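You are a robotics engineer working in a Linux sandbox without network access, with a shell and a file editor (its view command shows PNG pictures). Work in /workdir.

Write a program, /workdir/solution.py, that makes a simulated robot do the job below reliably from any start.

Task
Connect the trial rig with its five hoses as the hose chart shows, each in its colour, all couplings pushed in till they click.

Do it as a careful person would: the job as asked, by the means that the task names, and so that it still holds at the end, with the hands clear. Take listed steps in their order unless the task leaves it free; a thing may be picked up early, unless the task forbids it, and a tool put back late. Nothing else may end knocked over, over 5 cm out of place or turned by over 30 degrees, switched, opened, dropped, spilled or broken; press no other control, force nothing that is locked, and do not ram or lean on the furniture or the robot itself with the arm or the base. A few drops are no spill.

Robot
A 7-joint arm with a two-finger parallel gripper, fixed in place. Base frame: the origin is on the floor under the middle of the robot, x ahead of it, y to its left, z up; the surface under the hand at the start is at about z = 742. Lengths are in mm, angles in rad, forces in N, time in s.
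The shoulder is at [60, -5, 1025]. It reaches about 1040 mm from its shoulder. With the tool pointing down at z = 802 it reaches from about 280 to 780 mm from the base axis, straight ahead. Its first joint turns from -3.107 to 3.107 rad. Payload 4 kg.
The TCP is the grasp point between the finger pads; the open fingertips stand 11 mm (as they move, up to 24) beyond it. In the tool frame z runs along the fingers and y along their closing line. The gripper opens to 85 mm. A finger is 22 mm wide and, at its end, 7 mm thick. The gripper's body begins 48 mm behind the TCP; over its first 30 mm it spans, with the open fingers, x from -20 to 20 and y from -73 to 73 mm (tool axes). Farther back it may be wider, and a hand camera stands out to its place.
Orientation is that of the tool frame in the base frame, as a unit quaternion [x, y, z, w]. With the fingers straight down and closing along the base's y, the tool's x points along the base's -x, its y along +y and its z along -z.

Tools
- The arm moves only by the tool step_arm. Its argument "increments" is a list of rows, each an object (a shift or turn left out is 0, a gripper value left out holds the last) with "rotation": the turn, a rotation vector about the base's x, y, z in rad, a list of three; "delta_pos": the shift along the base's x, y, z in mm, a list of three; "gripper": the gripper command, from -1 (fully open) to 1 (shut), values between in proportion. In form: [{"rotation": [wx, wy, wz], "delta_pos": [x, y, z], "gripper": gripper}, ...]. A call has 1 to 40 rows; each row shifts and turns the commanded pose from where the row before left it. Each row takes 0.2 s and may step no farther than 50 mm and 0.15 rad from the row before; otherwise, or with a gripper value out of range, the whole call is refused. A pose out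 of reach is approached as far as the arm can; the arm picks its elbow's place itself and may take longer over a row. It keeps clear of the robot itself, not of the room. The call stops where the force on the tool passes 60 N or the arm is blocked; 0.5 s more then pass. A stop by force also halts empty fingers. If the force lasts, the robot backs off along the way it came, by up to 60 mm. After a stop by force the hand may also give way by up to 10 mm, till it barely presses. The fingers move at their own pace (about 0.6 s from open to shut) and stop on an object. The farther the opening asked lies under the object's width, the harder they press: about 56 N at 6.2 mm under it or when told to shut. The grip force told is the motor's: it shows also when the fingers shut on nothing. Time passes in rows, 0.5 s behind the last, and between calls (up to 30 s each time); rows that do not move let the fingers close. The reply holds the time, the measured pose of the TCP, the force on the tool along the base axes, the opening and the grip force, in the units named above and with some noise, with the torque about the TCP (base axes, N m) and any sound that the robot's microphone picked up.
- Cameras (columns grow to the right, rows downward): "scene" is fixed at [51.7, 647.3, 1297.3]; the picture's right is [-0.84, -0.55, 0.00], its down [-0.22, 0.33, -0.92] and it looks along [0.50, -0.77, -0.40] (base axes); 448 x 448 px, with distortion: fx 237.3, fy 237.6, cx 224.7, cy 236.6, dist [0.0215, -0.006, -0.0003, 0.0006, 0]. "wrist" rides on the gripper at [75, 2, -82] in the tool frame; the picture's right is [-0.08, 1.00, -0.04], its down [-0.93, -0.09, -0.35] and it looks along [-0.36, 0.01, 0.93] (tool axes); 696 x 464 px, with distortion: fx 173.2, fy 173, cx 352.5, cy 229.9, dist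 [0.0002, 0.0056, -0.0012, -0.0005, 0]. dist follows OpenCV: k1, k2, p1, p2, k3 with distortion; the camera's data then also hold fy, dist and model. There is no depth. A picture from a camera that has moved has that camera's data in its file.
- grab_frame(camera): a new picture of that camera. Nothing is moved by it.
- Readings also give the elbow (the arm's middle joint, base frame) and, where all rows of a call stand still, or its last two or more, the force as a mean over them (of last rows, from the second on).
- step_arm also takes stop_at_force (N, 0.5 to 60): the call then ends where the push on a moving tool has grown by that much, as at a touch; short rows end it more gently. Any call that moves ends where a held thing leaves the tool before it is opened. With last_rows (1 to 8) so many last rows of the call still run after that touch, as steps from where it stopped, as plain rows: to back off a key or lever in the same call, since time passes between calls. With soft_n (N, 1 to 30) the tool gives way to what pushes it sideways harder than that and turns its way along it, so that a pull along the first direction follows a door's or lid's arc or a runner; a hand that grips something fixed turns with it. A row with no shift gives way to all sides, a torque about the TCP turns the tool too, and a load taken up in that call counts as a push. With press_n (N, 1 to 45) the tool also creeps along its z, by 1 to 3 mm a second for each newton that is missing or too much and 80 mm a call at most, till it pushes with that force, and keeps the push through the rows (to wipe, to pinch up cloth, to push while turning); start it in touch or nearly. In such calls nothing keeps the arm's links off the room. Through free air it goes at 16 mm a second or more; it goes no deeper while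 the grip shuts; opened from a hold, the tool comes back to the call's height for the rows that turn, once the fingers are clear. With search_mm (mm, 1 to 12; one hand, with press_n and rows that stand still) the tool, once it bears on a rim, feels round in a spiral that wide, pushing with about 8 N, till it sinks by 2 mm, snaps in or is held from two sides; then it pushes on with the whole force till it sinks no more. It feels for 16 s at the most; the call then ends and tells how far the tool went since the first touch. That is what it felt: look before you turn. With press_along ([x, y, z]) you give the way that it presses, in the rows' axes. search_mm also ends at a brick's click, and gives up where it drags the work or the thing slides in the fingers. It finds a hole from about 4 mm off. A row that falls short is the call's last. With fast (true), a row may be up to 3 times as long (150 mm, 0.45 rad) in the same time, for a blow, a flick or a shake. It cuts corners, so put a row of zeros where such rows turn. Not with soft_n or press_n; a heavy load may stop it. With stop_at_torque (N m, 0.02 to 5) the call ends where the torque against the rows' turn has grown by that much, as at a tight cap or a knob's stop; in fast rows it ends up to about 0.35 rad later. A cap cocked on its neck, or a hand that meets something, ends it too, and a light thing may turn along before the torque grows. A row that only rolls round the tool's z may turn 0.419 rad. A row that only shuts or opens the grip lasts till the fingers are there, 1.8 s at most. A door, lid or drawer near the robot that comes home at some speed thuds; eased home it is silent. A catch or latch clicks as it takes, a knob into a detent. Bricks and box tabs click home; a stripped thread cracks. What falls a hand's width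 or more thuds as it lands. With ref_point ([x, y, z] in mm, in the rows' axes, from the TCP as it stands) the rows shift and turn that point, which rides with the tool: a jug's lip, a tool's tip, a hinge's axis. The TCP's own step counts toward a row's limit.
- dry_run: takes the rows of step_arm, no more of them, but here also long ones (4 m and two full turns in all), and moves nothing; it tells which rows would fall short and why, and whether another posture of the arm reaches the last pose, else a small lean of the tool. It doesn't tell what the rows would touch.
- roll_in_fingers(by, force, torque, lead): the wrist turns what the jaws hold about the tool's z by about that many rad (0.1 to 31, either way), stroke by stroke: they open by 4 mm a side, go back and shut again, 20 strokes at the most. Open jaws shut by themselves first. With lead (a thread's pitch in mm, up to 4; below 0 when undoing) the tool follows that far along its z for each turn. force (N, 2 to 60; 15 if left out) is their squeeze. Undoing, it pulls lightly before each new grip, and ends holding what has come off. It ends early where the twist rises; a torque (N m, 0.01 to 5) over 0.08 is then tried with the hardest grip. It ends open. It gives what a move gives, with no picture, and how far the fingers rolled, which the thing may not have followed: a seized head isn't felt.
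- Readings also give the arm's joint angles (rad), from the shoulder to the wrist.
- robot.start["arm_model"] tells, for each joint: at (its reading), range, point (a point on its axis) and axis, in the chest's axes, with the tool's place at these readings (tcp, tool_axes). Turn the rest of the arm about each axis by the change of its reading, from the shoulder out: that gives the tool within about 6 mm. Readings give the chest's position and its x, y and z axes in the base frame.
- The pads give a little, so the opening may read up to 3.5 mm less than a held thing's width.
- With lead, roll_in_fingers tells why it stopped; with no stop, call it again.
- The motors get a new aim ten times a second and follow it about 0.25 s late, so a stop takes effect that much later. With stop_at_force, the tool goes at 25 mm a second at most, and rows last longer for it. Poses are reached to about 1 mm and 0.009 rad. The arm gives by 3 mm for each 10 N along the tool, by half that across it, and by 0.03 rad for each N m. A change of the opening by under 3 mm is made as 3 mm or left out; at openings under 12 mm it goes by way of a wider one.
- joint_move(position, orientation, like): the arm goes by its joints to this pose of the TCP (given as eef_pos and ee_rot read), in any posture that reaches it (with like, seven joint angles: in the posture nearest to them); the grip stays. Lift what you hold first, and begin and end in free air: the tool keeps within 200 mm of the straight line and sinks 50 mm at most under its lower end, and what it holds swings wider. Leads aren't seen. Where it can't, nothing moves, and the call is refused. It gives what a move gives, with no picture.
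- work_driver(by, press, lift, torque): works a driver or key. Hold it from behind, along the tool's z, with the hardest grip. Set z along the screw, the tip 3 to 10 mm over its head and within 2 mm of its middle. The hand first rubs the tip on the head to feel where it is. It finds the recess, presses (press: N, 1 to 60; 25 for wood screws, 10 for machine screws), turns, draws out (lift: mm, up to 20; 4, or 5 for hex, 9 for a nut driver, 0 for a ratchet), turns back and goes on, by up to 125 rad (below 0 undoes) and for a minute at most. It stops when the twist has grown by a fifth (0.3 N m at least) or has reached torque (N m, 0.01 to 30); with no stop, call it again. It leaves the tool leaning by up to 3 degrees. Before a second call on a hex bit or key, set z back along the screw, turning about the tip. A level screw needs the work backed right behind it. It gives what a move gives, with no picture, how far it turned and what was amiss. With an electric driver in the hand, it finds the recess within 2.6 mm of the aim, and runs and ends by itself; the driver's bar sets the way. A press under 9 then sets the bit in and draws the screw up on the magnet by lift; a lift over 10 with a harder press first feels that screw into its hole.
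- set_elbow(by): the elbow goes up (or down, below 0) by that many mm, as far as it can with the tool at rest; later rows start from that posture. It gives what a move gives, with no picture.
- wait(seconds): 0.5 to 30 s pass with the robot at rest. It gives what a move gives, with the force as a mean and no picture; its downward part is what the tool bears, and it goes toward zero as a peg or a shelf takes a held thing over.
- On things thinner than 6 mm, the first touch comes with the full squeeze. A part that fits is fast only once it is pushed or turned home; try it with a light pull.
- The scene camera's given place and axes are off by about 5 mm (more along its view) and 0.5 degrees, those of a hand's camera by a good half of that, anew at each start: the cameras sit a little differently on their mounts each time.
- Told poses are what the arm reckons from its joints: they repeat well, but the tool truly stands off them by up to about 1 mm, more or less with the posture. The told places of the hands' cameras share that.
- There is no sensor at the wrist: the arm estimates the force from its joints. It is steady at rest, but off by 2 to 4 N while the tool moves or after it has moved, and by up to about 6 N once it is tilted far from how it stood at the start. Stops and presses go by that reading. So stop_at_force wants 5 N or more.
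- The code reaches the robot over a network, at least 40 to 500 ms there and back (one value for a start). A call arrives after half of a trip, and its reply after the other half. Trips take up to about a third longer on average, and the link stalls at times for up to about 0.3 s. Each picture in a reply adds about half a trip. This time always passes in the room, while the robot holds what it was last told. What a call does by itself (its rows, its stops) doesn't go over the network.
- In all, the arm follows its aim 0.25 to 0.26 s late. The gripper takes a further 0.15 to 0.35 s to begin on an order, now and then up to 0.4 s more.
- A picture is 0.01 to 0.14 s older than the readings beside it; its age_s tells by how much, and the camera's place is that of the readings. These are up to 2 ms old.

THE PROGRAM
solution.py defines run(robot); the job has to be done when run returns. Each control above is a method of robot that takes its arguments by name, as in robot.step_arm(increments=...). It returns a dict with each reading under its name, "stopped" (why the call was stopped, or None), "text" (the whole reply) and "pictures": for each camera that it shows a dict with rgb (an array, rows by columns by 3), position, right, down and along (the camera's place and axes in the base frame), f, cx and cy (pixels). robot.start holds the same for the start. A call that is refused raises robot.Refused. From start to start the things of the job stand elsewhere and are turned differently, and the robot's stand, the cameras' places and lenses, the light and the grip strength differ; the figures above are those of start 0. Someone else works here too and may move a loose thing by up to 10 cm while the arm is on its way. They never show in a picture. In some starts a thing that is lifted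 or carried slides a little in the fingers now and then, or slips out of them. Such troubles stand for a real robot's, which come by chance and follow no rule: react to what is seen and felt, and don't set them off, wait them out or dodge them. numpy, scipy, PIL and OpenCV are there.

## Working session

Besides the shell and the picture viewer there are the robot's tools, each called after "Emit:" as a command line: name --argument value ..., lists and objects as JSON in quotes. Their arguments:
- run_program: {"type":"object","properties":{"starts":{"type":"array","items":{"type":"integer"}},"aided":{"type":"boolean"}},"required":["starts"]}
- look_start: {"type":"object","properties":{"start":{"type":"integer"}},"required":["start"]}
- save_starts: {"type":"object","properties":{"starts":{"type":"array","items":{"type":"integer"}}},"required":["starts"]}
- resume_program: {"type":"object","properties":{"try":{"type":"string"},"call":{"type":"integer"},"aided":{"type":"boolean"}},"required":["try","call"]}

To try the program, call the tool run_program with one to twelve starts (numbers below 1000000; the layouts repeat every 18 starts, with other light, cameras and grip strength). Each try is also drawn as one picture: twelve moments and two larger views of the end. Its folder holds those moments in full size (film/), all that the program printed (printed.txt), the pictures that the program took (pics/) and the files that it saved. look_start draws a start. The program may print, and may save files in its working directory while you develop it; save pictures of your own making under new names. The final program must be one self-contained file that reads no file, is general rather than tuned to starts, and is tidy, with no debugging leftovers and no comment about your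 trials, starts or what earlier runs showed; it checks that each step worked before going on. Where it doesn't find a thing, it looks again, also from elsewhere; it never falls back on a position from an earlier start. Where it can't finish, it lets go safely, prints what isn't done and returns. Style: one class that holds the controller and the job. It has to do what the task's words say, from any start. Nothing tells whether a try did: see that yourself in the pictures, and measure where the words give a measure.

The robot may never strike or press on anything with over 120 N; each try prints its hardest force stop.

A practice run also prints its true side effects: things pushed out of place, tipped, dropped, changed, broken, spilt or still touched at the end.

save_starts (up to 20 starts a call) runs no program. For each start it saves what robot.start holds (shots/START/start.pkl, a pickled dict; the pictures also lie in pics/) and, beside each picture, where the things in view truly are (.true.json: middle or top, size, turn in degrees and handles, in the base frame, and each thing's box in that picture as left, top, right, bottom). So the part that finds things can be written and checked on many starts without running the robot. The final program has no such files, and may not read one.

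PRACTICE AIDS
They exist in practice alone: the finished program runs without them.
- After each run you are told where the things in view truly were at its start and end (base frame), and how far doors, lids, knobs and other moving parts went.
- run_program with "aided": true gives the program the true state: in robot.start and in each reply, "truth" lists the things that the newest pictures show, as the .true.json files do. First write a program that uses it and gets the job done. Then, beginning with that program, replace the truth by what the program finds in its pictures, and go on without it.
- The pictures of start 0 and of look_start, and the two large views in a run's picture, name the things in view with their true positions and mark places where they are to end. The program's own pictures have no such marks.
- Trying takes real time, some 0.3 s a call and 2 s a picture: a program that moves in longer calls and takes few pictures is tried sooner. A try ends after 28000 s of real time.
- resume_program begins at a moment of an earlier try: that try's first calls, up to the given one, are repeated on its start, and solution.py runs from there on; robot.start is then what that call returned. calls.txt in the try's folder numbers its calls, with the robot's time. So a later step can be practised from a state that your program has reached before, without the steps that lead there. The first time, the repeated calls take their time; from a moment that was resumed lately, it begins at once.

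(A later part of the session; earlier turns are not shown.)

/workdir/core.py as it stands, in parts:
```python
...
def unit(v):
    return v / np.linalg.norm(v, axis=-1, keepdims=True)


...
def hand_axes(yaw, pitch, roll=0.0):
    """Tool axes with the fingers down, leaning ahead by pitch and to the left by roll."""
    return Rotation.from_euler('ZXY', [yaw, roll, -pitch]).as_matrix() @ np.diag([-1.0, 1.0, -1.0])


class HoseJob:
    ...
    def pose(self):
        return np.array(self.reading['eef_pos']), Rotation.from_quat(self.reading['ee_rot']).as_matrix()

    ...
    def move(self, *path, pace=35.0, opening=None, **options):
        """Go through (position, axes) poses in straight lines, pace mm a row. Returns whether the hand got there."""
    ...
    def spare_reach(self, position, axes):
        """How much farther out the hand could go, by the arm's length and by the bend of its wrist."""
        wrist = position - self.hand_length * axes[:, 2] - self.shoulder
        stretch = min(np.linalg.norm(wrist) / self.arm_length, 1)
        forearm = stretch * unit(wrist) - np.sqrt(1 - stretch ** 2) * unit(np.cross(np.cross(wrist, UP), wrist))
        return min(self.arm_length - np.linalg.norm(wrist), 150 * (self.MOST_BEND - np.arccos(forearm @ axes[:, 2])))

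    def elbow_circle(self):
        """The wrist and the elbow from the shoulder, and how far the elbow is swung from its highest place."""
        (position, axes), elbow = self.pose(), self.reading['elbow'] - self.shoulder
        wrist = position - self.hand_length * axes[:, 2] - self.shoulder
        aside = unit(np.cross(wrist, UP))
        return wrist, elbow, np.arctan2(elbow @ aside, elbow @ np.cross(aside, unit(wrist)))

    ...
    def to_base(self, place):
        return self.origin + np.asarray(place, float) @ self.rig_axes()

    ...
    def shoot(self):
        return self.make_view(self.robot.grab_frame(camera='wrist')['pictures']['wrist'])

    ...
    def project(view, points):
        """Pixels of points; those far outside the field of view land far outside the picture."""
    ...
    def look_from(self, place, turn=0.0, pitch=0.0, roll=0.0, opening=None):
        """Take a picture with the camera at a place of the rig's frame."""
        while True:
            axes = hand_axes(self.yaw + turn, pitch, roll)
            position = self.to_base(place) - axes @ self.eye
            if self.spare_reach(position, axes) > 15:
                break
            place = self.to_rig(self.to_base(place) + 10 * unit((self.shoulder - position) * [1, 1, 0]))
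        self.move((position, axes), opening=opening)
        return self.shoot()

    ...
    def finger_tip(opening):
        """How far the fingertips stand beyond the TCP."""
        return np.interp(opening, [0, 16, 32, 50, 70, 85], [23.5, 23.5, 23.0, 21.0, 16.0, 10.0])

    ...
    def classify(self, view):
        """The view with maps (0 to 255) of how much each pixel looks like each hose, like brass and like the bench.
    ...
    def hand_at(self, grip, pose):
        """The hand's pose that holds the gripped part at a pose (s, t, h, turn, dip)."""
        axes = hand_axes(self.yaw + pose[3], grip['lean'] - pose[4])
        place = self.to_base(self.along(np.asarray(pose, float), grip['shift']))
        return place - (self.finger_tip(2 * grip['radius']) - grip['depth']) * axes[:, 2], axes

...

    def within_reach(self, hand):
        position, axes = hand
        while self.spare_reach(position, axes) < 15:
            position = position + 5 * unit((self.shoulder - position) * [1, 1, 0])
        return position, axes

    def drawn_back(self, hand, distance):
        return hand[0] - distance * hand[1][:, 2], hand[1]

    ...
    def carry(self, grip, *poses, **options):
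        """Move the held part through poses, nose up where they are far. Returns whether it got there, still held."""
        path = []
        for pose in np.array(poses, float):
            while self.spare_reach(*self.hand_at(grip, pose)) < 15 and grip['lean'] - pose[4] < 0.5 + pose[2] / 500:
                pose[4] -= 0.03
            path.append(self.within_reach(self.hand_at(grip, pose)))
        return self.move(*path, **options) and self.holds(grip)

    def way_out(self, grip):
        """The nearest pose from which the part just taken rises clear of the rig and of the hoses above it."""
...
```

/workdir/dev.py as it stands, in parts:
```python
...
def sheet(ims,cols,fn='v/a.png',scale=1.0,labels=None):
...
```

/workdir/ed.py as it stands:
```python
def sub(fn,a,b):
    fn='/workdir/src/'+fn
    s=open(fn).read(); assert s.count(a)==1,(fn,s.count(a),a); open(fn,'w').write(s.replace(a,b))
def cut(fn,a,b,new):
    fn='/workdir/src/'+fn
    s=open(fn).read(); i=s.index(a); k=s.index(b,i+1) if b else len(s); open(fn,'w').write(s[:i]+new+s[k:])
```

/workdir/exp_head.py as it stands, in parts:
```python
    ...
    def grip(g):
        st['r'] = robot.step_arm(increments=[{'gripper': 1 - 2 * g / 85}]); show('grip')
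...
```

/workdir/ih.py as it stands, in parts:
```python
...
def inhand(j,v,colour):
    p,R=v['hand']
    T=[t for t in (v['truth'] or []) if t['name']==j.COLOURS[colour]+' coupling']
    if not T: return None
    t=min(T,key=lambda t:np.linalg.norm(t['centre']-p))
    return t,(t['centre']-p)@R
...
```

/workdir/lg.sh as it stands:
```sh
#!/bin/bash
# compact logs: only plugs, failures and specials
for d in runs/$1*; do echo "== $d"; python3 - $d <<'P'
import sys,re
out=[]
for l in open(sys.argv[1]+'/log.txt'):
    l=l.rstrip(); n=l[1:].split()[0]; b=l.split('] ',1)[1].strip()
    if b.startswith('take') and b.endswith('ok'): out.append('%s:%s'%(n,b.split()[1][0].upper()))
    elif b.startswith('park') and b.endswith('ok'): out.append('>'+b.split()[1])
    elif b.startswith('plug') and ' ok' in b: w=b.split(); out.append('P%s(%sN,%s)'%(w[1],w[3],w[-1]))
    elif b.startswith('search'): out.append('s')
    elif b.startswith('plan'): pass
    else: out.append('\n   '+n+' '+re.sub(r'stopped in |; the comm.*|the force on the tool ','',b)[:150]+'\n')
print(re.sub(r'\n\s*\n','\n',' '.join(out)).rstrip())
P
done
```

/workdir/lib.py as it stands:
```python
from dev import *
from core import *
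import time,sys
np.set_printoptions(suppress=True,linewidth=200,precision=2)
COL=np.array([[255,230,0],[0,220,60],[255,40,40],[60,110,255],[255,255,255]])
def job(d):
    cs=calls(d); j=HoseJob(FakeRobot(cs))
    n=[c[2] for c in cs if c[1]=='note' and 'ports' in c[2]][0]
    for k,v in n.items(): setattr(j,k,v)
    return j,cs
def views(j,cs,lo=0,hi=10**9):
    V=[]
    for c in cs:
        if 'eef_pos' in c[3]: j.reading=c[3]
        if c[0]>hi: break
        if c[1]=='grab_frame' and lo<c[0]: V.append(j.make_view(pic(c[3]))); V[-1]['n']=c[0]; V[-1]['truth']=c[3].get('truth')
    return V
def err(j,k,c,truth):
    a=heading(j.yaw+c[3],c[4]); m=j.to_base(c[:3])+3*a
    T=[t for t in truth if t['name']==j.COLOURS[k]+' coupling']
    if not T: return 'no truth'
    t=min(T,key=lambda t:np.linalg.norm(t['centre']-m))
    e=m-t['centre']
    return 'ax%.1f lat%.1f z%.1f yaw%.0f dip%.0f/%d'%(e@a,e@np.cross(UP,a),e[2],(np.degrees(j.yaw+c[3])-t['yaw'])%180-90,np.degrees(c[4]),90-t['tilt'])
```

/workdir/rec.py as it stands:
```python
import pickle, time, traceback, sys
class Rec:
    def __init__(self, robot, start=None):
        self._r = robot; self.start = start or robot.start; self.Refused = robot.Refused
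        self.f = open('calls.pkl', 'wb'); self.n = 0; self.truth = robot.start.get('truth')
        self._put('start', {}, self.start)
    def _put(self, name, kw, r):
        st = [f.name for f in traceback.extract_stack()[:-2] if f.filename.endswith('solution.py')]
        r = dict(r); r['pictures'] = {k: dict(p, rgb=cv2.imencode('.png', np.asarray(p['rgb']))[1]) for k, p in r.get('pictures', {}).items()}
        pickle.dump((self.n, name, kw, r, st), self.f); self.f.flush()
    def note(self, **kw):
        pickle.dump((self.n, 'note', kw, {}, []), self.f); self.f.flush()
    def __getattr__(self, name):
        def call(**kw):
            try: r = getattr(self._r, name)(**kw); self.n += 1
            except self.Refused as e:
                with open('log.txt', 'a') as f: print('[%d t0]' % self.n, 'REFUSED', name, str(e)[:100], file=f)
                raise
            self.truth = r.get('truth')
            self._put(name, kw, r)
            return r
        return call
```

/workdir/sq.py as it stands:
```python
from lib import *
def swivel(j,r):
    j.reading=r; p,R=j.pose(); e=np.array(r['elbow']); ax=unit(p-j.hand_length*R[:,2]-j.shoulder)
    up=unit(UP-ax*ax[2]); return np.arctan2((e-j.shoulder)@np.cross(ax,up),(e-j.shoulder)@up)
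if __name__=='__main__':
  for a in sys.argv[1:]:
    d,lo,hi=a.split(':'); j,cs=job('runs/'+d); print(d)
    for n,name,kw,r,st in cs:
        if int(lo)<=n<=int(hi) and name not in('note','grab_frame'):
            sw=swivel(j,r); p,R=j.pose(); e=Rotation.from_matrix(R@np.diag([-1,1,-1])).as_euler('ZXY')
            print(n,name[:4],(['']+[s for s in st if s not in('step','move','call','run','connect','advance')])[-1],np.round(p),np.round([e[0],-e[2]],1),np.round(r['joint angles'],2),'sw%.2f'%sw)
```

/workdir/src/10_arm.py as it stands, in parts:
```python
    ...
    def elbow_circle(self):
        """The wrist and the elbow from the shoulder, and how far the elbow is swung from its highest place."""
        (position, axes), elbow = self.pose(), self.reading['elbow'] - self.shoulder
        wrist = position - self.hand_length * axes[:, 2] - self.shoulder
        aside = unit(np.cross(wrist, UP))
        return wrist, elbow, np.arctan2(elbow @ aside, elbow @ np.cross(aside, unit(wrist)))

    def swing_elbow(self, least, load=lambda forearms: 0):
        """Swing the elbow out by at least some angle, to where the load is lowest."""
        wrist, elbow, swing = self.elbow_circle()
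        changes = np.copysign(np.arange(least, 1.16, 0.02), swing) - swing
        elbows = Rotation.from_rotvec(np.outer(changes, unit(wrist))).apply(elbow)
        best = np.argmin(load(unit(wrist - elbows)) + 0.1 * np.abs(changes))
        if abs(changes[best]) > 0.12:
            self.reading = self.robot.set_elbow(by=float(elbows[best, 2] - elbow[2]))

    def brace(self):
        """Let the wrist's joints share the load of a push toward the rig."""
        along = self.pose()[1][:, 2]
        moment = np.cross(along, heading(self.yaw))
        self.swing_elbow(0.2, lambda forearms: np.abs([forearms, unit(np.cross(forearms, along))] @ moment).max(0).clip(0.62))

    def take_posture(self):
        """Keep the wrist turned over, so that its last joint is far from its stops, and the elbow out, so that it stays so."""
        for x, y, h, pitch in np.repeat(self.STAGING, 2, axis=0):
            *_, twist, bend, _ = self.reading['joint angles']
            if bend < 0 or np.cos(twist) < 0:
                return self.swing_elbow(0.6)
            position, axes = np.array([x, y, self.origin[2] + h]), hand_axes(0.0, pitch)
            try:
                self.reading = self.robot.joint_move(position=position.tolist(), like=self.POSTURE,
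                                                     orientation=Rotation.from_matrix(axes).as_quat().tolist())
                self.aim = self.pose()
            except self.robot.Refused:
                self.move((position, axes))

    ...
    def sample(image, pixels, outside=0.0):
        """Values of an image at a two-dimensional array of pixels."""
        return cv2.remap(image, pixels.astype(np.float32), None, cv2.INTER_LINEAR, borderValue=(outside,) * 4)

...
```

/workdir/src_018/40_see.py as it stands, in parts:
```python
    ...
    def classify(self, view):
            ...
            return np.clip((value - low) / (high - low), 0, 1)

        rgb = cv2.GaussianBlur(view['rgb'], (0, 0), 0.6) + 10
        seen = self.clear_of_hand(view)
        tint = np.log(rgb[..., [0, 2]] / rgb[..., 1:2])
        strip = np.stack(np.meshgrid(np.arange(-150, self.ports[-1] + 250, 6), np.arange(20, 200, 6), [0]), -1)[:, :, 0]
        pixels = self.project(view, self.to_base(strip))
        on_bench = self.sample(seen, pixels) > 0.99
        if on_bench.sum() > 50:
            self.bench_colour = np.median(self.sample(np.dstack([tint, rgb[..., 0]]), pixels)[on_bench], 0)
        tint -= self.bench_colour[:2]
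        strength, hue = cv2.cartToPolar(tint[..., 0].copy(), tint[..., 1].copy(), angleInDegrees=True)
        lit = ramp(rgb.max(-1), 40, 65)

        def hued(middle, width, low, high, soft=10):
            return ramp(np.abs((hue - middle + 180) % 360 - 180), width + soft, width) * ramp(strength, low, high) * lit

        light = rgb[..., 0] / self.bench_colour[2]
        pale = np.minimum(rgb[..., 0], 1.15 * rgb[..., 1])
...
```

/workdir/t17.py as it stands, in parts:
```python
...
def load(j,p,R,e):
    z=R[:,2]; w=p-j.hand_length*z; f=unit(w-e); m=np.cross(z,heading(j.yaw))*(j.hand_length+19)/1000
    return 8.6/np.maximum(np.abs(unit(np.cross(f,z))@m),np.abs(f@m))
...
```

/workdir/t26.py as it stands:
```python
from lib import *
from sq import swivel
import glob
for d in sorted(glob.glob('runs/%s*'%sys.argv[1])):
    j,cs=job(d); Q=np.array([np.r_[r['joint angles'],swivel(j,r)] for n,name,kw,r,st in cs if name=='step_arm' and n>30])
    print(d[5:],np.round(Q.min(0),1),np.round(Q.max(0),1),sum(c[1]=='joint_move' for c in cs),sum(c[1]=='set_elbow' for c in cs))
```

```bash
cd /workdir && python3 - <<'E'
from ed import *
cut('10_arm.py','    def swing_elbow(','    def brace(','''    def swing_elbow(self, least, load=lambda forearms: 0):
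        """Swing the elbow out by at least some angle, to where the load is lowest, unless the upper arm stands upright."""
        wrist, elbow, swing = self.elbow_circle()
        changes = np.arange(least, 1.16, 0.02) - swing
        elbows = Rotation.from_rotvec(np.outer(changes, unit(wrist))).apply(elbow)
        best = np.argmin(load(unit(wrist - elbows)) + 0.1 * np.abs(changes))
        if abs(changes[best]) > 0.12 and swing > 0.05 and self.reading['joint angles'][1] > 0.2:
            self.reading = self.robot.set_elbow(by=float(elbows[best, 2] - elbow[2]))

''')
sub('10_arm.py','''"""Keep the wrist turned over, so that its last joint is far from its stops, and the elbow out, so that it stays so."""''','''"""Keep the wrist turned over and the elbow out to the right: so the joints stay far from their stops."""''')
sub('10_arm.py','if bend < 0 or np.cos(twist) < 0:','if (bend < 0 or np.cos(twist) < 0) and self.elbow_circle()[2] > -0.3:')
sub('40_see.py','''        if on_bench.sum() > 50:
            self.bench_colour = np.median(self.sample(np.dstack([tint, rgb[..., 0]]), pixels)[on_bench], 0)
''','''        tones = np.dstack([tint, rgb[..., 0]])
        if on_bench.sum() > 50:
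            self.bench_colour = np.median(self.sample(tones, pixels)[on_bench], 0)
        elif self.bench_colour is None:
            self.bench_colour = np.median(tones[seen > 0], 0)
''')
E
python3 build.py rec.py devc.py e5.py && python3 -c "import solution"; rm -rf runs/019*; df -h . | tail -1
```

```text
/dev/vda        252G  6.0G   76G   8% /
```

Emit:
run_program --starts '[3,6,10,11,16,12]' --aided true

```text
start 3: the program ran to its end; ended at 2138 s after 1101 calls; force stops 0; side effects: none; picture: runs/020_start3/film.png
truly, at the start (base frame, mm): yellow hose middle [556.0, 324.0, 736.0]; yellow coupling middle [625.0, 398.0, 740.0], turned -60.0 degrees; yellow coupling middle [655.0, 346.0, 740.0], turned -60.0 degrees; green hose middle [527.0, 244.0, 739.0]; green coupling middle [620.0, 282.0, 741.0], turned -86.0 degrees; green coupling middle [627.0, 217.0, 740.0], turned -88.0 degrees; red hose middle [441.0, 98.0, 736.0]; red coupling middle [529.0, 152.0, 740.0], turned -79.0 degrees; red coupling middle [544.0, 67.0, 740.0], turned -90.0 degrees; blue hose middle [502.0, -1.0, 736.0]; blue coupling middle [596.0, -33.0, 740.0], turned -128.0 degrees; blue coupling middle [564.0, -80.0, 740.0], turned -123.0 degrees; white hose middle [465.0, -175.0, 736.0]; white coupling middle [557.0, -108.0, 740.0], turned -63.0 degrees; white coupling middle [557.0, -242.0, 740.0], turned -113.0 degrees
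truly, at the end (base frame, mm): yellow hose middle [611.0, 312.0, 763.0]; yellow coupling middle [695.0, 417.0, 770.0], turned -91.0 degrees; yellow coupling middle [688.0, 199.0, 770.0], turned -93.0 degrees; green hose middle [601.0, 237.0, 754.0]; green coupling middle [691.0, 323.0, 770.0], turned -91.0 degrees; green coupling middle [686.0, 147.0, 770.0], turned -94.0 degrees; red hose middle [602.0, 176.0, 759.0]; red coupling middle [690.0, 271.0, 770.0], turned -90.0 degrees; red coupling middle [683.0, 74.0, 770.0], turned -94.0 degrees; blue hose middle [588.0, -44.0, 754.0]; blue coupling middle [682.0, 22.0, 770.0], turned -91.0 degrees; blue coupling middle [677.0, -117.0, 770.0], turned -92.0 degrees; white hose middle [593.0, -125.0, 759.0]; white coupling middle [680.0, -29.0, 770.0], turned -90.0 degrees
clicked 10 parked 4 misses 8 wall 3112

start 6: the program ran to its end; ended at 1452 s after 871 calls; force stops 0; side effects: none; picture: runs/020_start6/film.png
truly, at the start (base frame, mm): yellow hose middle [202.0, 466.0, 740.0]; yellow coupling middle [295.0, 502.0, 752.0], turned -80.0 degrees; yellow coupling middle [298.0, 443.0, 752.0], turned -90.0 degrees; green hose middle [377.0, 375.0, 748.0]; green coupling middle [455.0, 444.0, 752.0], turned -82.0 degrees; green coupling middle [471.0, 377.0, 752.0], turned -86.0 degrees; red hose middle [368.0, 241.0, 748.0]; red coupling middle [471.0, 272.0, 752.0], turned -92.0 degrees; red coupling middle [450.0, 170.0, 752.0], turned -114.0 degrees; blue hose middle [425.0, 86.0, 748.0]; blue coupling middle [507.0, 35.0, 752.0], turned -108.0 degrees; white hose middle [449.0, -157.0, 748.0]; white coupling middle [502.0, -71.0, 752.0], turned -55.0 degrees; white coupling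 middle [551.0, -131.0, 752.0], turned -57.0 degrees
truly, at the end (base frame, mm): yellow hose middle [434.0, 404.0, 774.0]; yellow coupling middle [502.0, 521.0, 781.0], turned -83.0 degrees; yellow coupling middle [525.0, 303.0, 781.0], turned -86.0 degrees; green hose middle [448.0, 262.0, 770.0]; green coupling middle [517.0, 376.0, 781.0], turned -83.0 degrees; green coupling middle [539.0, 177.0, 781.0], turned -86.0 degrees; red hose middle [460.0, 49.0, 767.0]; red coupling middle [544.0, 128.0, 781.0], turned -84.0 degrees; blue hose middle [435.0, 329.0, 764.0]; blue coupling middle [512.0, 426.0, 781.0], turned -82.0 degrees; blue coupling middle [531.0, 253.0, 781.0], turned -84.0 degrees; white hose middle [477.0, -30.0, 773.0]; white coupling middle [549.0, 79.0, 781.0], turned -83.0 degrees
clicked 10 parked 3 misses 3 wall 2361

start 10: the program ran to its end; ended at 1427 s after 812 calls; force stops 0; side effects: none; picture: runs/020_start10/film.png
truly, at the start (base frame, mm): yellow hose middle [305.0, 368.0, 737.0]; yellow coupling middle [370.0, 445.0, 741.0], turned -59.0 degrees; yellow coupling middle [412.0, 369.0, 741.0], turned -82.0 degrees; green hose middle [374.0, 194.0, 737.0]; green coupling middle [421.0, 283.0, 741.0], turned -46.0 degrees; green coupling middle [464.0, 240.0, 741.0], turned -46.0 degrees; red hose middle [454.0, 96.0, 737.0]; red coupling middle [531.0, 156.0, 741.0], turned -68.0 degrees; red coupling middle [543.0, 129.0, 741.0], turned -52.0 degrees; blue hose middle [349.0, -14.0, 737.0]; blue coupling middle [440.0, 20.0, 741.0], turned -84.0 degrees; blue coupling middle [444.0, -6.0, 741.0], turned -69.0 degrees; white hose middle [396.0, -137.0, 737.0]; white coupling middle [500.0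, -123.0, 741.0], turned -102.0 degrees; white coupling middle [474.0, -208.0, 741.0], turned -113.0 degrees
truly, at the end (base frame, mm): yellow hose middle [473.0, 343.0, 764.0]; yellow coupling middle [553.0, 453.0, 770.0], turned -88.0 degrees; yellow coupling middle [554.0, 234.0, 771.0], turned -90.0 degrees; green hose middle [466.0, 271.0, 757.0]; green coupling middle [553.0, 358.0, 771.0], turned -89.0 degrees; green coupling middle [554.0, 184.0, 770.0], turned -91.0 degrees; red hose middle [470.0, 208.0, 760.0]; red coupling middle [553.0, 308.0, 771.0], turned -89.0 degrees; red coupling middle [554.0, 108.0, 771.0], turned -91.0 degrees; blue hose middle [463.0, -12.0, 756.0]; blue coupling middle [554.0, 58.0, 771.0], turned -89.0 degrees; blue coupling middle [555.0, -81.0, 771.0], turned -90.0 degrees; white hose middle [471.0, -91.0, 762.0]; white coupling middle [554.0, 9.0, 771.0], turned -90.0 degrees
clicked 10 parked 3 misses 3 wall 2252

start 11: the simulator could not run this start; take another

start 16: the program ran to its end; ended at 1841 s after 1086 calls; force stops 0; side effects: none; picture: runs/020_start16/film.png
truly, at the start (base frame, mm): yellow hose middle [424.0, 642.0, 745.0]; yellow coupling middle [533.0, 631.0, 750.0], turned -114.0 degrees; yellow coupling middle [476.0, 550.0, 750.0], turned -130.0 degrees; green hose middle [383.0, 317.0, 748.0]; green coupling middle [482.0, 382.0, 750.0], turned -75.0 degrees; green coupling middle [468.0, 236.0, 750.0], turned -115.0 degrees; red hose middle [435.0, 296.0, 745.0]; red coupling middle [524.0, 344.0, 750.0], turned -78.0 degrees; red coupling middle [536.0, 286.0, 750.0], turned -78.0 degrees; blue hose middle [402.0, 69.0, 746.0]; blue coupling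 middle [481.0, 132.0, 750.0], turned -69.0 degrees; blue coupling middle [503.0, 73.0, 750.0], turned -70.0 degrees; white hose middle [428.0, 42.0, 748.0]; white coupling middle [525.0, 20.0, 750.0], turned -120.0 degrees; white coupling middle [500.0, -25.0, 750.0], turned -116.0 degrees
truly, at the end (base frame, mm): yellow hose middle [507.0, 486.0, 773.0]; yellow coupling middle [594.0, 590.0, 779.0], turned -92.0 degrees; yellow coupling middle [581.0, 371.0, 780.0], turned -94.0 degrees; green hose middle [496.0, 351.0, 769.0]; green coupling middle [586.0, 444.0, 779.0], turned -92.0 degrees; green coupling middle [574.0, 247.0, 780.0], turned -95.0 degrees; red hose middle [475.0, 131.0, 766.0]; red coupling middle [571.0, 196.0, 780.0], turned -92.0 degrees; blue hose middle [496.0, 412.0, 765.0]; blue coupling middle [589.0, 495.0, 779.0], turned -92.0 degrees; blue coupling middle [578.0, 320.0, 779.0], turned -94.0 degrees; white hose middle [478.0, 51.0, 772.0]; white coupling middle [568.0, 146.0, 780.0], turned -92.0 degrees; white coupling middle [557.0, -53.0, 779.0], turned -95.0 degrees
clicked 10 parked 6 misses 4 wall 2952

start 12: the program ran to its end; ended at 1910 s after 907 calls; force stops 0; side effects: none; picture: runs/020_start12/film.png
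truly, at the start (base frame, mm): yellow hose middle [377.0, 487.0, 734.0]; yellow coupling middle [474.0, 457.0, 739.0], turned -124.0 degrees; yellow coupling middle [441.0, 408.0, 739.0], turned -124.0 degrees; green hose middle [455.0, 358.0, 735.0]; green coupling middle [559.0, 369.0, 739.0], turned -107.0 degrees; green coupling middle [541.0, 312.0, 739.0], turned -107.0 degrees; red hose middle [439.0, 194.0, 735.0]; red coupling middle [537.0, 198.0, 739.0], turned -103.0 degrees; red coupling middle [534.0, 168.0, 739.0], turned -91.0 degrees; blue hose middle [436.0, -41.0, 735.0]; blue coupling middle [508.0, 31.0, 739.0], turned -62.0 degrees; blue coupling middle [535.0, -23.0, 739.0], turned -62.0 degrees; white hose middle [338.0, -85.0, 737.0]; white coupling middle [445.0, -55.0, 740.0], turned -92.0 degrees; white coupling middle [420.0, -154.0, 739.0], turned -110.0 degrees
truly, at the end (base frame, mm): yellow hose middle [538.0, 375.0, 763.0]; yellow coupling middle [626.0, 479.0, 770.0], turned -93.0 degrees; yellow coupling middle [614.0, 262.0, 770.0], turned -93.0 degrees; green hose middle [528.0, 297.0, 756.0]; green coupling middle [621.0, 386.0, 770.0], turned -92.0 degrees; green coupling middle [611.0, 208.0, 770.0], turned -94.0 degrees; red hose middle [527.0, 240.0, 759.0]; red coupling middle [618.0, 333.0, 770.0], turned -92.0 degrees; red coupling middle [607.0, 138.0, 770.0], turned -94.0 degrees; blue hose middle [507.0, 21.0, 756.0]; blue coupling middle [604.0, 85.0, 770.0], turned -93.0 degrees; blue coupling middle [596.0, -55.0, 770.0], turned -94.0 degrees; white hose middle [510.0, -62.0, 761.0]; white coupling middle [601.0, 32.0, 770.0], turned -93.0 degrees
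clicked 10 parked 3 misses 3 wall 2949
```

```bash
cd /workdir; cp -r src src_020; ./lg.sh 020 | grep -v "forced stuck" | cut -c1-170; python3 t26.py 020; dmesg 2>/dev/null | tail -3; free -m
```

```text
== runs/020_start10
55:Y >40 90:R >720 129:G P1(34N,10) 186:G 
   216 STOP row 5: changed by as much as was asked
   216 stays True [ 0.4 -6.7  0.2]
   216 plug 4 peak 10 FAIL row 5: changed by as much as was asked
 248:G P4(26N,7) 288:R P2(34N,10) 345:R P5(31N,6) 392:Y 
   425 STOP row 6: changed by as much as was asked
   425 stays True [ 0.4 -7.7  0.1]
   425 plug 0 peak 10 FAIL row 6: changed by as much as was asked
 456:Y P0(28N,8) 495:Y >55 527:Y 
   544 dabs 2 True [ 0.4 -5.4  2.4]
 P3(35N,10) 582:B P8(28N,6) 629:B P6(28N,6) 675:W 
   708 STOP row 4: changed by as much as was asked
   708 stays True [ 0.3 -7.3  0. ]
   708 plug 9 peak 10 FAIL row 4: changed by as much as was asked
 738:W P9(26N,6) 774:W P7(30N,6)
== runs/020_start11
55:G >775 96:Y
== runs/020_start12
55:Y >700 92:R >-47 131:G 
   163 stays False [-0.4 18.7 -1.1]
   163 plug 4 peak 9 FAIL None 18
 >184 200:G P4(37N,16) 261:G P1(32N,8) 314:R P2(27N,6) 367:R P5(35N,12) 422:Y 
   454 stays False [-1.9 19.4 -3.9]
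   454 plug 0 peak 10 FAIL None 18
   460 STOP row 9: changed by as much as was asked
 >700 493:Y P0(35N,11) 551:Y P3(34N,11) 602:W >720 640:B P6(36N,15) 698:B P8(31N,7) 746:W 
   778 stays False [-1.  15.7  0.7]
   778 plug 9 peak 10 FAIL None 18
 >720 815:W P9(35N,8) 867:W P7(35N,8)
== runs/020_start16
55:G >765 96:R >919 139:W >411 181:B 
   213 STOP row 3: changed by as much as was asked
   213 stays True [-0.8 -1.5  2.3]
   213 plug 4 peak 10 FAIL row 3: changed by as much as was asked
 250:B P4(33N,8) 309:B P1(33N,11) 369:W >399 412:G P2(35N,15) 478:G P5(29N,6) 533:Y >626 577:Y 
   609 stays False [ 0.1 20.6 -0.5]
   609 plug 0 peak 10 FAIL None 18
 >549 650:Y 
   675 dabs 3 True [-0.1 -4.3 -1.1]
 P0(29N,7) 
   718 STOP row 7: changed by as much as was asked
   718 take yellow [66. 24.  9.] [-0.2  -0.04] shi -3.0 beh 0.0 lea 0.4 ope 24.2 gap 2.1 wid -1.0 F0 FAIL row 7: changed by as much as was asked
 753:Y P3(24N,6) 806:W >675 846:R P8(26N,5) 898:R P6(32N,6) 946:W 
   978 STOP row 4: changed by as much as was asked
   978 stays True [ 0.  -6.4  0.1]
   978 plug 9 peak 11 FAIL row 4: changed by as much as was asked
 1008:W P9(34N,9) 1048:W P7(29N,6)
== runs/020_start3
77:G >720 115:Y >-45 155:R >840 196:G 
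   214 STOP row 3: the held thing left the tool
   214 stays True [ -0.8 -12.7   7.9]
   214 plug 1 peak 16 FAIL row 3: the held thing left the tool
 249:G 
   281 STOP row 5: changed by as much as was asked
   281 stays True [ 0.6 -5.4  3.4]
   281 plug 4 peak 10 FAIL row 5: changed by as much as was asked
 315:G P4(40N,19) 369:G P1(16N,4) 420:R 
   440 STOP row 5: changed by as much as was asked
   440 stays True [ -0.1 -16.9   3.9]
   440 plug 2 peak 19 FAIL row 5: changed by as much as was asked
   468 take red [146.  18.  38.] [0. 0.] shi -28.0 beh 0.0 lea 0.6 ope 21.0 gap -1.0 wid -1.0 F0 FAIL None
 498:R P2(34N,8) 536:R P5(10N,3) 580:Y 
   612 STOP row 4: changed by as much as was asked
   612 stays True [ 0.5 -6.  -1.5]
   612 plug 0 peak 10 FAIL row 4: changed by as much as was asked
 643:Y P0(14N,4) 692:Y P3(15N,5) 737:W >585 771:B 
   791 STOP row 4: changed by as much as was asked
   791 stays True [  1.3 -16.6   7.1]
   791 plug 8 peak 19 FAIL row 4: changed by as much as was asked
 819:B P6(11N,4) 865:B P8(16N,4) 909:W 
   932 dabs 3 True [ 0.2 -4.6 -2. ]
   950 STOP row 4: changed by as much as was asked
   950 stays True [ 1.2 -4.1  2.2]
   950 plug 9 peak 10 FAIL row 4: changed by as much as was asked
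 980:W 
   999 STOP row 4: changed by as much as was asked
   999 stays True [  0.5 -17.    3.2]
   999 plug 9 peak 14 FAIL row 4: changed by as much as was asked
 1029:W P9(35N,7) 1066:W P7(10N,3)
== runs/020_start6

   47 survey: not whole ['yellow']
 55:R >765 
   86 survey: not whole ['yellow']
 94:G >990 138:B P1(12N,3) 
   185 survey: not whole ['yellow']
 193:B 
   223 stays False [-1.5 15.5 -0.6]
   223 plug 4 peak 10 FAIL None 18
   227 STOP row 12: changed by as much as was asked
 >149 
   255 survey: not whole ['yellow']
 263:B P4(18N,4) 
   306 survey: not whole ['yellow']
 314:G P2(13N,3) 369:G P5(18N,4) 416:Y >-45 456:Y 
   488 STOP row 5: changed by as much as was asked
   488 stays True [ 0.  -3.1 -1.3]
   488 plug 0 peak 10 FAIL row 5: changed by as much as was asked
 525:Y P0(16N,4) 578:Y P3(16N,2) 624:R P8(19N,4) 673:R P6(13N,3) 717:W 
   750 STOP row 4: changed by as much as was asked
   750 stays True [ 0.3 -4.9  0.5]
   750 plug 9 peak 10 FAIL row 4: changed by as much as was asked
 780:W P9(46N,26) 836:W P7(13N,3)
020_start10 [-1.6  0.4 -2.   0.8 -2.6 -1.8 -2.4  0.2] [ 0.8  1.5 -0.4  2.5 -1.1 -0.5  0.2  1.6] 1 14
020_start11 [-1.3  0.3 -1.4  0.4 -2.9 -1.8 -2.3  0.2] [ 0.9  1.3 -0.4  2.  -2.  -0.7  0.2  1. ] 1 1
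020_start12 [-1.5  0.4 -1.7  0.3 -2.8 -1.9 -2.   0.2] [ 0.9  1.3 -0.2  2.3 -1.6 -0.3  0.3  1.3] 1 16
020_start16 [-1.6 -0.  -1.9  0.4 -3.1 -1.9 -2.6 -0.5] [ 1.3  1.3  0.7  2.5 -0.8  0.5  0.3  1.3] 1 27
020_start3 [-1.3  0.4 -1.6  0.3 -2.7 -1.8 -2.2 -0.1] [ 0.7  1.5  0.2  2.  -1.  -0.1  0.6  1.5] 1 19
020_start6 [-1.5  0.3 -1.9  0.4 -2.6 -1.9 -2.5  0.2] [ 1.   1.5 -0.3  2.3 -1.  -0.7  0.7  1.5] 1 17
               total        used        free      shared  buff/cache   available
Mem:            3983         482        2754          13         986        3501
Swap:              0           0           0
```

```bash
cd /workdir && ls -la --time-style=full-iso runs/020_start11 runs/020_start3 | head -30; tail -3 runs/020_start11/log.txt; python3 sq.py 020_start11:88:110; cat lib.py; cat ih.py pv.py
```

```text
runs/020_start11:
total 19520
drwxr-xr-x  4 agent agent     4096 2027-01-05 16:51:59.394917382 +0000 .
drwxr-xr-x 44 agent agent     4096 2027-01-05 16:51:40.935892695 +0000 ..
drwxr-xr-x  2 agent agent     4096 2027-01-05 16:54:34.930923942 +0000 .link
-rw-r--r--  1 agent agent 19892215 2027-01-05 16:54:34.930923942 +0000 calls.pkl
-rw-r--r--  1 agent agent      362 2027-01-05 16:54:29.138923697 +0000 log.txt
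drwxr-xr-x  2 agent agent     4096 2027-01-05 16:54:29.841092715 +0000 pics
-rw-r--r--  1 agent agent        0 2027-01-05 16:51:26.850916009 +0000 printed.txt
-rw-r--r--  1 agent agent    66966 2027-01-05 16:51:26.588594783 +0000 solution.py

runs/020_start3:
total 133364
drwxr-xr-x  4 agent agent      4096 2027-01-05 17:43:52.287048678 +0000 .
drwxr-xr-x 44 agent agent      4096 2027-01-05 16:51:40.935892695 +0000 ..
-rw-r--r--  1 agent agent 135137223 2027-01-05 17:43:19.899047312 +0000 calls.pkl
-rw-r--r--  1 agent agent     24348 1970-01-01 00:00:00.000000000 +0000 calls.txt
drwxr-xr-x  2 agent agent      4096 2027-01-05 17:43:50.995048624 +0000 film
-rw-r--r--  1 agent agent   1267163 1970-01-01 00:00:00.000000000 +0000 film.png
-rw-r--r--  1 agent agent      5454 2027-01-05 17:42:48.201349733 +0000 log.txt
drwxr-xr-x  2 agent agent     28672 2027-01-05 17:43:06.563072986 +0000 pics
-rw-r--r--  1 agent agent        39 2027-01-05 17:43:19.899047312 +0000 printed.txt
-rw-r--r--  1 agent agent     66966 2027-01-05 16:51:26.678562978 +0000 solution.py
[55 t91] take green [238. 134.   8.] [-0.78  0.  ] shi -3.0 beh 0.0 lea 0.2 ope 30.2 gap 20.0 wid 15.5 F76 ok
[62 t113]   park 775 70 ok
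[96 t172] take yellow [30. 59.  9.] [-1.15 -0.06] shi -3.0 beh 0.0 lea 0.2 ope 30.2 gap 20.0 wid 15.5 F76 ok
020_start11
89 step <genexpr> [498. 497. 875.] [-1.1  0.3] [ 0.85  1.24 -0.7   0.43 -2.25 -1.76 -2.2 ] sw0.72
91 step <genexpr> [513. 495. 827.] [-1.1  0.3] [ 0.83  1.3  -0.7   0.44 -2.23 -1.68 -2.2 ] sw0.72
92 step <genexpr> [523. 486. 784.] [-1.1  0.3] [ 0.8   1.34 -0.7   0.51 -2.22 -1.6  -2.23] sw0.72
93 step settle [521. 486. 786.] [-1.1  0.3] [ 0.8   1.33 -0.7   0.52 -2.22 -1.6  -2.24] sw0.71
94 step settle [521. 485. 785.] [-1.1  0.3] [ 0.79  1.33 -0.7   0.53 -2.22 -1.59 -2.24] sw0.72
95 step <genexpr> [523. 481. 770.] [-1.1  0.3] [ 0.78  1.34 -0.7   0.56 -2.22 -1.56 -2.26] sw0.71
96 step set_opening [523. 481. 771.] [-1.1  0.3] [ 0.78  1.34 -0.7   0.56 -2.22 -1.56 -2.26] sw0.71
98 step <genexpr> [516. 482. 839.] [-1.1  0.2] [ 0.75  1.23 -0.74  0.59 -2.26 -1.62 -2.23] sw0.74
from dev import *
from core import *
import time,sys
np.set_printoptions(suppress=True,linewidth=200,precision=2)
COL=np.array([[255,230,0],[0,220,60],[255,40,40],[60,110,255],[255,255,255]])
def job(d):
    cs=calls(d); j=HoseJob(FakeRobot(cs))
    n=[c[2] for c in cs if c[1]=='note' and 'ports' in c[2]][0]
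    for k,v in n.items(): setattr(j,k,v)
    return j,cs
def views(j,cs,lo=0,hi=10**9):
    V=[]
    for c in cs:
        if 'eef_pos' in c[3]: j.reading=c[3]
        if c[0]>hi: break
        if c[1]=='grab_frame' and lo<c[0]: V.append(j.make_view(pic(c[3]))); V[-1]['n']=c[0]; V[-1]['truth']=c[3].get('truth')
    return V
def err(j,k,c,truth):
    a=heading(j.yaw+c[3],c[4]); m=j.to_base(c[:3])+3*a
    T=[t for t in truth if t['name']==j.COLOURS[k]+' coupling']
    if not T: return 'no truth'
    t=min(T,key=lambda t:np.linalg.norm(t['centre']-m))
    e=m-t['centre']
    return 'ax%.1f lat%.1f z%.1f yaw%.0f dip%.0f/%d'%(e@a,e@np.cross(UP,a),e[2],(np.degrees(j.yaw+c[3])-t['yaw'])%180-90,np.degrees(c[4]),90-t['tilt'])
from lib import *
def inhand(j,v,colour):
    p,R=v['hand']
    T=[t for t in (v['truth'] or []) if t['name']==j.COLOURS[colour]+' coupling']
    if not T: return None
    t=min(T,key=lambda t:np.linalg.norm(t['centre']-p))
    return t,(t['centre']-p)@R
if __name__=='__main__':
  for d in sys.argv[1:]:
    j,cs=job('runs/'+d); k=0
    for c in cs:
        if c[1]=='note' and 'plug' in c[2] and c[2]['grip']['end']['port'] is None:
            g=c[2]['grip']; out=[]
            for v in views(j,cs,c[2]['plug']-1,c[0]):
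                r=inhand(j,v,g['end']['colour'])
                if r: out.append('%d %s tilt %s hp%.1f'%(v['n'],np.round(r[1],1),r[0].get('tilt'),np.degrees(np.arccos(-v['hand'][1][2,2]))))
                if r and not k: print(r[0]); k=1
            print(c[2]['port'],'lean %.1f'%np.degrees(g['lean']),' | '.join(out))
from lib import *
# usage: pv.py dir:n,n,n dir:n ... [size]
ims=[];lab=[]
for a in sys.argv[1:]:
    d,ns=a.split(':'); j,cs=job('runs/'+d)
    for n in map(int,ns.split(',')):
        v=views(j,cs,n-1,n)[0]; p,R=v['hand']
        c=j.project(v,p+17*R[:,2]); f=v['lens'][0,0]; k=640/f
        M=np.array([[-k,0,180+k*c[0]],[0,-k,180+k*c[1]]])
        ims.append(cv2.warpAffine(np.uint8(v['rgb']),M,(360,360),flags=cv2.INTER_CUBIC)); lab.append(d[4:]+':%d'%n)
sheet(ims,4,labels=lab)
```

```bash
cd /workdir; ps aux --sort=-%cpu | head -4 | cut -c1-150; grep -n "while" src/*.py; cat > t27.py <<'E'
from lib import *
j,cs=job('runs/020_start11')
g=[c[2]['grip'] for c in cs if c[1]=='note' and 'take' in c[2]][-1]
for c in cs:
    if c[1]=='note' and 'survey' in c[2]:
        for k,v in c[2].items():
            if k!='survey': setattr(j,k,v)
j.reading=[c[3] for c in cs if c[0]==96 and c[1]!='note'][0]
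out=j.way_out(g); print(out)
for dip in (0,-0.3,-0.6,-0.9):
  p,R=j.hand_at(g,[out[0],60,310,out[3],dip]); o=[]
  for i in range(14):
    o.append(round(j.spare_reach(p,R))); p=p+45*unit((j.shoulder-p)*[1,1,0])
  print(dip,o)
E
timeout 60 python3 t27.py
```

```text
USER       PID %CPU %MEM    VSZ   RSS TTY      STAT START   TIME COMMAND
root         1  0.2  0.3  65648 13344 ?        S<Ll Jan05   3:27 /process_api --firecracker-init --addr 0.0.0.0:2024 --max-ws-buffer-size 32768 --bloc
root      7417  0.0  0.0      0     0 ?        I    05:24   0:00 [kdamond.0]
src/10_arm.py:177:        while True:
src/60_hand.py:5:        while self.spare_reach(position, axes) < 15:
src/60_hand.py:51:            while self.spare_reach(*self.hand_at(grip, pose)) < 15 and grip['lean'] - pose[4] < 0.5 + pose[2] / 500:
src/70_plan.py:9:        while left:
[29.01 59.37 14.44 -1.15  0.  ]
0 [-47, -23, 16, 32, 42, 48, 52, 54, 53, 50, 44, 36, 25, 11]
-0.3 [-71, -32, -15, 7, 18, 25, 30, 32, 32, 30, 26, 19, 10, -1]
-0.6 [-88, -47, -43, -16, -5, 3, 8, 11, 12, 11, 8, 4, -2, -9]
-0.9 [-99, -58, -48, -34, -24, -17, -13, -10, -8, -7, -7, -9, -11, -14]
```

```bash
cd /workdir && python3 - <<'E'
from ed import *
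cut('60_hand.py','    def within_reach(','    def drawn_back(','')
sub('10_arm.py','    def elbow_circle(self):','''    def first_in_reach(self, hands):
        """The first of some poses of the hand that is well within reach, else the one that comes nearest to that."""
        return max(hands, key=lambda hand: min(self.spare_reach(*hand), 15))

    def within_reach(self, hand):
        """A pose of the hand, drawn in toward the robot as far as is needed."""
        position, axes = hand
        inward = (self.shoulder - position) * [1, 1, 0]
        distances = np.arange(0, max(np.linalg.norm(inward) - 350, 1), 5)
        return self.first_in_reach((position + distance * unit(inward), axes) for distance in distances)

    def elbow_circle(self):''')
cut('10_arm.py','        while True:\n',None,'''        axes = hand_axes(self.yaw + turn, pitch, roll)
        self.move(self.within_reach((self.to_base(place) - axes @ self.eye, axes)), opening=opening)
        return self.shoot()

''')
cut('60_hand.py','            while self.spare_reach(*self.hand_at(grip, pose))','        return self.move(*path','''            rises = np.arange(0, max(0.52 + pose[2] / 500 - grip['lean'] + pose[4], 0.01), 0.03)
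            hand = self.first_in_reach(self.hand_at(grip, pose - [0, 0, 0, 0, rise]) for rise in rises)
            path.append(self.within_reach(hand))
''')
s=open('rec.py').read()
s=s.replace("import pickle, time, traceback, sys","import pickle, time, traceback, sys, signal\ndef _hung(*a): raise RuntimeError('hung')\nsignal.signal(signal.SIGVTALRM, _hung)")
s=s.replace("        def call(**kw):\n","        def call(**kw):\n            signal.setitimer(signal.ITIMER_VIRTUAL, 200)\n")
open('rec.py','w').write(s)
E
python3 build.py; grep -n "while" core.py; tail -c 300 src/10_arm.py; timeout 60 python3 t27.py | head -1; cat > t28.py <<'E'
from lib import *
from ih import inhand
import glob,pickle
D=[]
for d in sorted(glob.glob('runs/%s*'%sys.argv[1])):
    j,cs=job(d); j.gauge_size0=None
    j.size=np.clip(np.sort(np.diff(j.ports))[:4].mean()/j.PORT_GAP,.92,1.08)
    last=None
    for c in cs:
        if c[1]=='grab_frame' and 'still_there' in c[4]: last=c[0]
        if c[1]=='note' and 'inhand' in c[2]:
            g=c[2]['grip']; v=views(j,cs,c[0]-1,c[0])[0]
            j.classify(views(j,cs,last-1,last)[0])
            r=inhand(j,v,g['end']['colour'])
            v['rgb']=np.uint8(v['rgb'])
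            D.append(dict(d=d[5:],n=c[0],kind=c[2]['inhand'],grip=g,view=v,true=r,size=j.size,yaw=j.yaw,origin=j.origin,ports=j.ports,bench=j.bench_colour))
pickle.dump(D,open('inhand_%s.pkl'%sys.argv[1],'wb')); print(len(D),sum(x['true'] is not None for x in D)); print([x['true'] for x in D if x['true']][5])
E
timeout 500 python3 t28.py 020
```

```text
955:        while left:
0, pitch=0.0, roll=0.0, opening=None):
        """Take a picture with the camera at a place of the rig's frame."""
        axes = hand_axes(self.yaw + turn, pitch, roll)
        self.move(self.within_reach((self.to_base(place) - axes @ self.eye, axes)), opening=opening)
        return self.shoot()

[29.01 59.37 14.44 -1.15  0.  ]
203 203
({'name': 'green coupling', 'centre': [537.0, 272.0, 741.0], 'size': [16.0, 16.0, 45.0], 'yaw': -104.0, 'tilt': 90, 'foot_top_z': [732.0, 751.0]}, array([-6.85,  0.02, 21.71]))
```

```bash
cd /workdir && cat > t29.py <<'E'
from lib import *
import pickle
D=pickle.load(open('inhand_020.pkl','rb'))
j,_=job('runs/020_start11')
def setup(x):
    j.size,j.yaw,j.origin,j.ports,j.bench_colour=x['size'],x['yaw'],x['origin'],x['ports'],x['bench']
def truth(x):
    """shift of centre along nominal axis, across (up), nominal dip, true tilt"""
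    setup(x); g=x['grip']; p,R=x['view']['hand']
    axis=np.array([-np.cos(g['lean']),0,np.sin(g['lean'])]); up=np.array([-np.sin(g['lean']),0,-np.cos(g['lean'])])
    mid=np.array([0,0,j.finger_tip(16)-g['depth']])-g['shift']*axis
    e=x['true'][1]-(mid+3*axis)
    return e@axis,e@up,np.degrees(np.arcsin((R@axis)[2])),90-x['true'][0]['tilt']
def tile(x,k0=640):
    v=x['view']; p,R=v['hand']; c=j.project(v,p+17*R[:,2]); k=k0/v['lens'][0,0]
    M=np.array([[-k,0,100+k*c[0]],[0,-k,110+k*c[1]]])
    return cv2.warpAffine(np.uint8(v['rgb']),M,(200,260),flags=cv2.INTER_CUBIC),M
if __name__=='__main__':
    for d in sorted({x['d'] for x in D}):
        print(d,'f',[x['view']['lens'][0,0] for x in D if x['d']==d][0])
        print(' | '.join('%d %.1f %.1f %d'%((i,)+tuple(np.array(truth(x))[[0,1,3]])) for i,x in enumerate(D) if x['d']==d and x['kind']=='port'))
E
python3 t29.py
```

```text
020_start10 f 256.3
4 -1.2 0.0 0 | 7 0.4 1.2 0 | 10 -0.6 0.4 0 | 13 -0.2 0.2 1 | 16 -1.4 0.5 0 | 19 0.6 -0.4 5 | 22 -0.7 0.1 0 | 25 -0.8 -0.0 0 | 28 -0.6 -0.1 0 | 31 -1.1 -0.2 0
020_start11 f 189.4

020_start12 f 243.8
38 -0.0 0.6 0 | 41 -0.8 0.9 0 | 44 -1.4 0.8 0 | 47 0.6 0.9 0 | 50 -0.9 1.3 5 | 53 -0.1 0.6 0 | 56 0.0 0.2 0 | 59 -0.1 0.3 0 | 63 -1.1 -0.4 0 | 66 -0.5 0.4 0 | 69 -1.9 0.1 0 | 72 0.1 0.4 0 | 75 0.3 0.2 0
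020_start16 f 203.1
81 -1.2 0.2 0 | 84 -0.2 -0.2 -1 | 87 -1.2 -1.3 0 | 91 0.3 0.2 0 | 94 -0.2 -0.6 2 | 98 0.4 0.1 0 | 101 0.4 0.2 0 | 104 -0.7 -1.3 1 | 108 0.6 0.4 -1 | 111 0.7 0.0 0 | 114 0.6 -0.3 0 | 117 -0.5 -0.7 0
020_start3 f 201.5
123 -0.3 -1.9 -10 | 126 -0.7 -0.6 -6 | 129 -1.7 -0.5 -1 | 132 -0.1 -1.1 -5 | 135 -1.4 0.1 2 | 138 -0.6 -2.7 -8 | 141 -0.7 -0.8 -1 | 144 -0.4 -1.0 -1 | 148 -1.1 -1.5 -5 | 151 -1.3 -0.6 0 | 154 -0.5 0.5 -2 | 157 -0.1 -1.6 -10 | 160 -0.3 -1.2 -6 | 163 -0.2 -0.7 0
020_start6 f 256.4
168 -1.0 -0.3 0 | 171 -0.2 0.6 -1 | 174 -0.5 1.1 0 | 177 -0.2 0.7 -1 | 180 -0.3 0.5 2 | 184 0.4 0.6 -1 | 187 -1.4 0.5 0 | 190 3.4 1.2 1 | 193 0.1 -0.4 -3 | 196 -0.2 0.7 0 | 199 0.6 0.4 -1 | 202 -0.0 -0.7 0
```

```bash
cd /workdir && python3 - <<'E'
from t29 import *
I=[121,122,123,137,138,156,157,162, 18,19,49,50,189,190,116,117]
sheet([tile(D[i])[0] for i in I],8,labels=['%d %s %d'%(i,D[i]['kind'],truth(D[i])[3]) for i in I])
E
```

```text
(no output)
```

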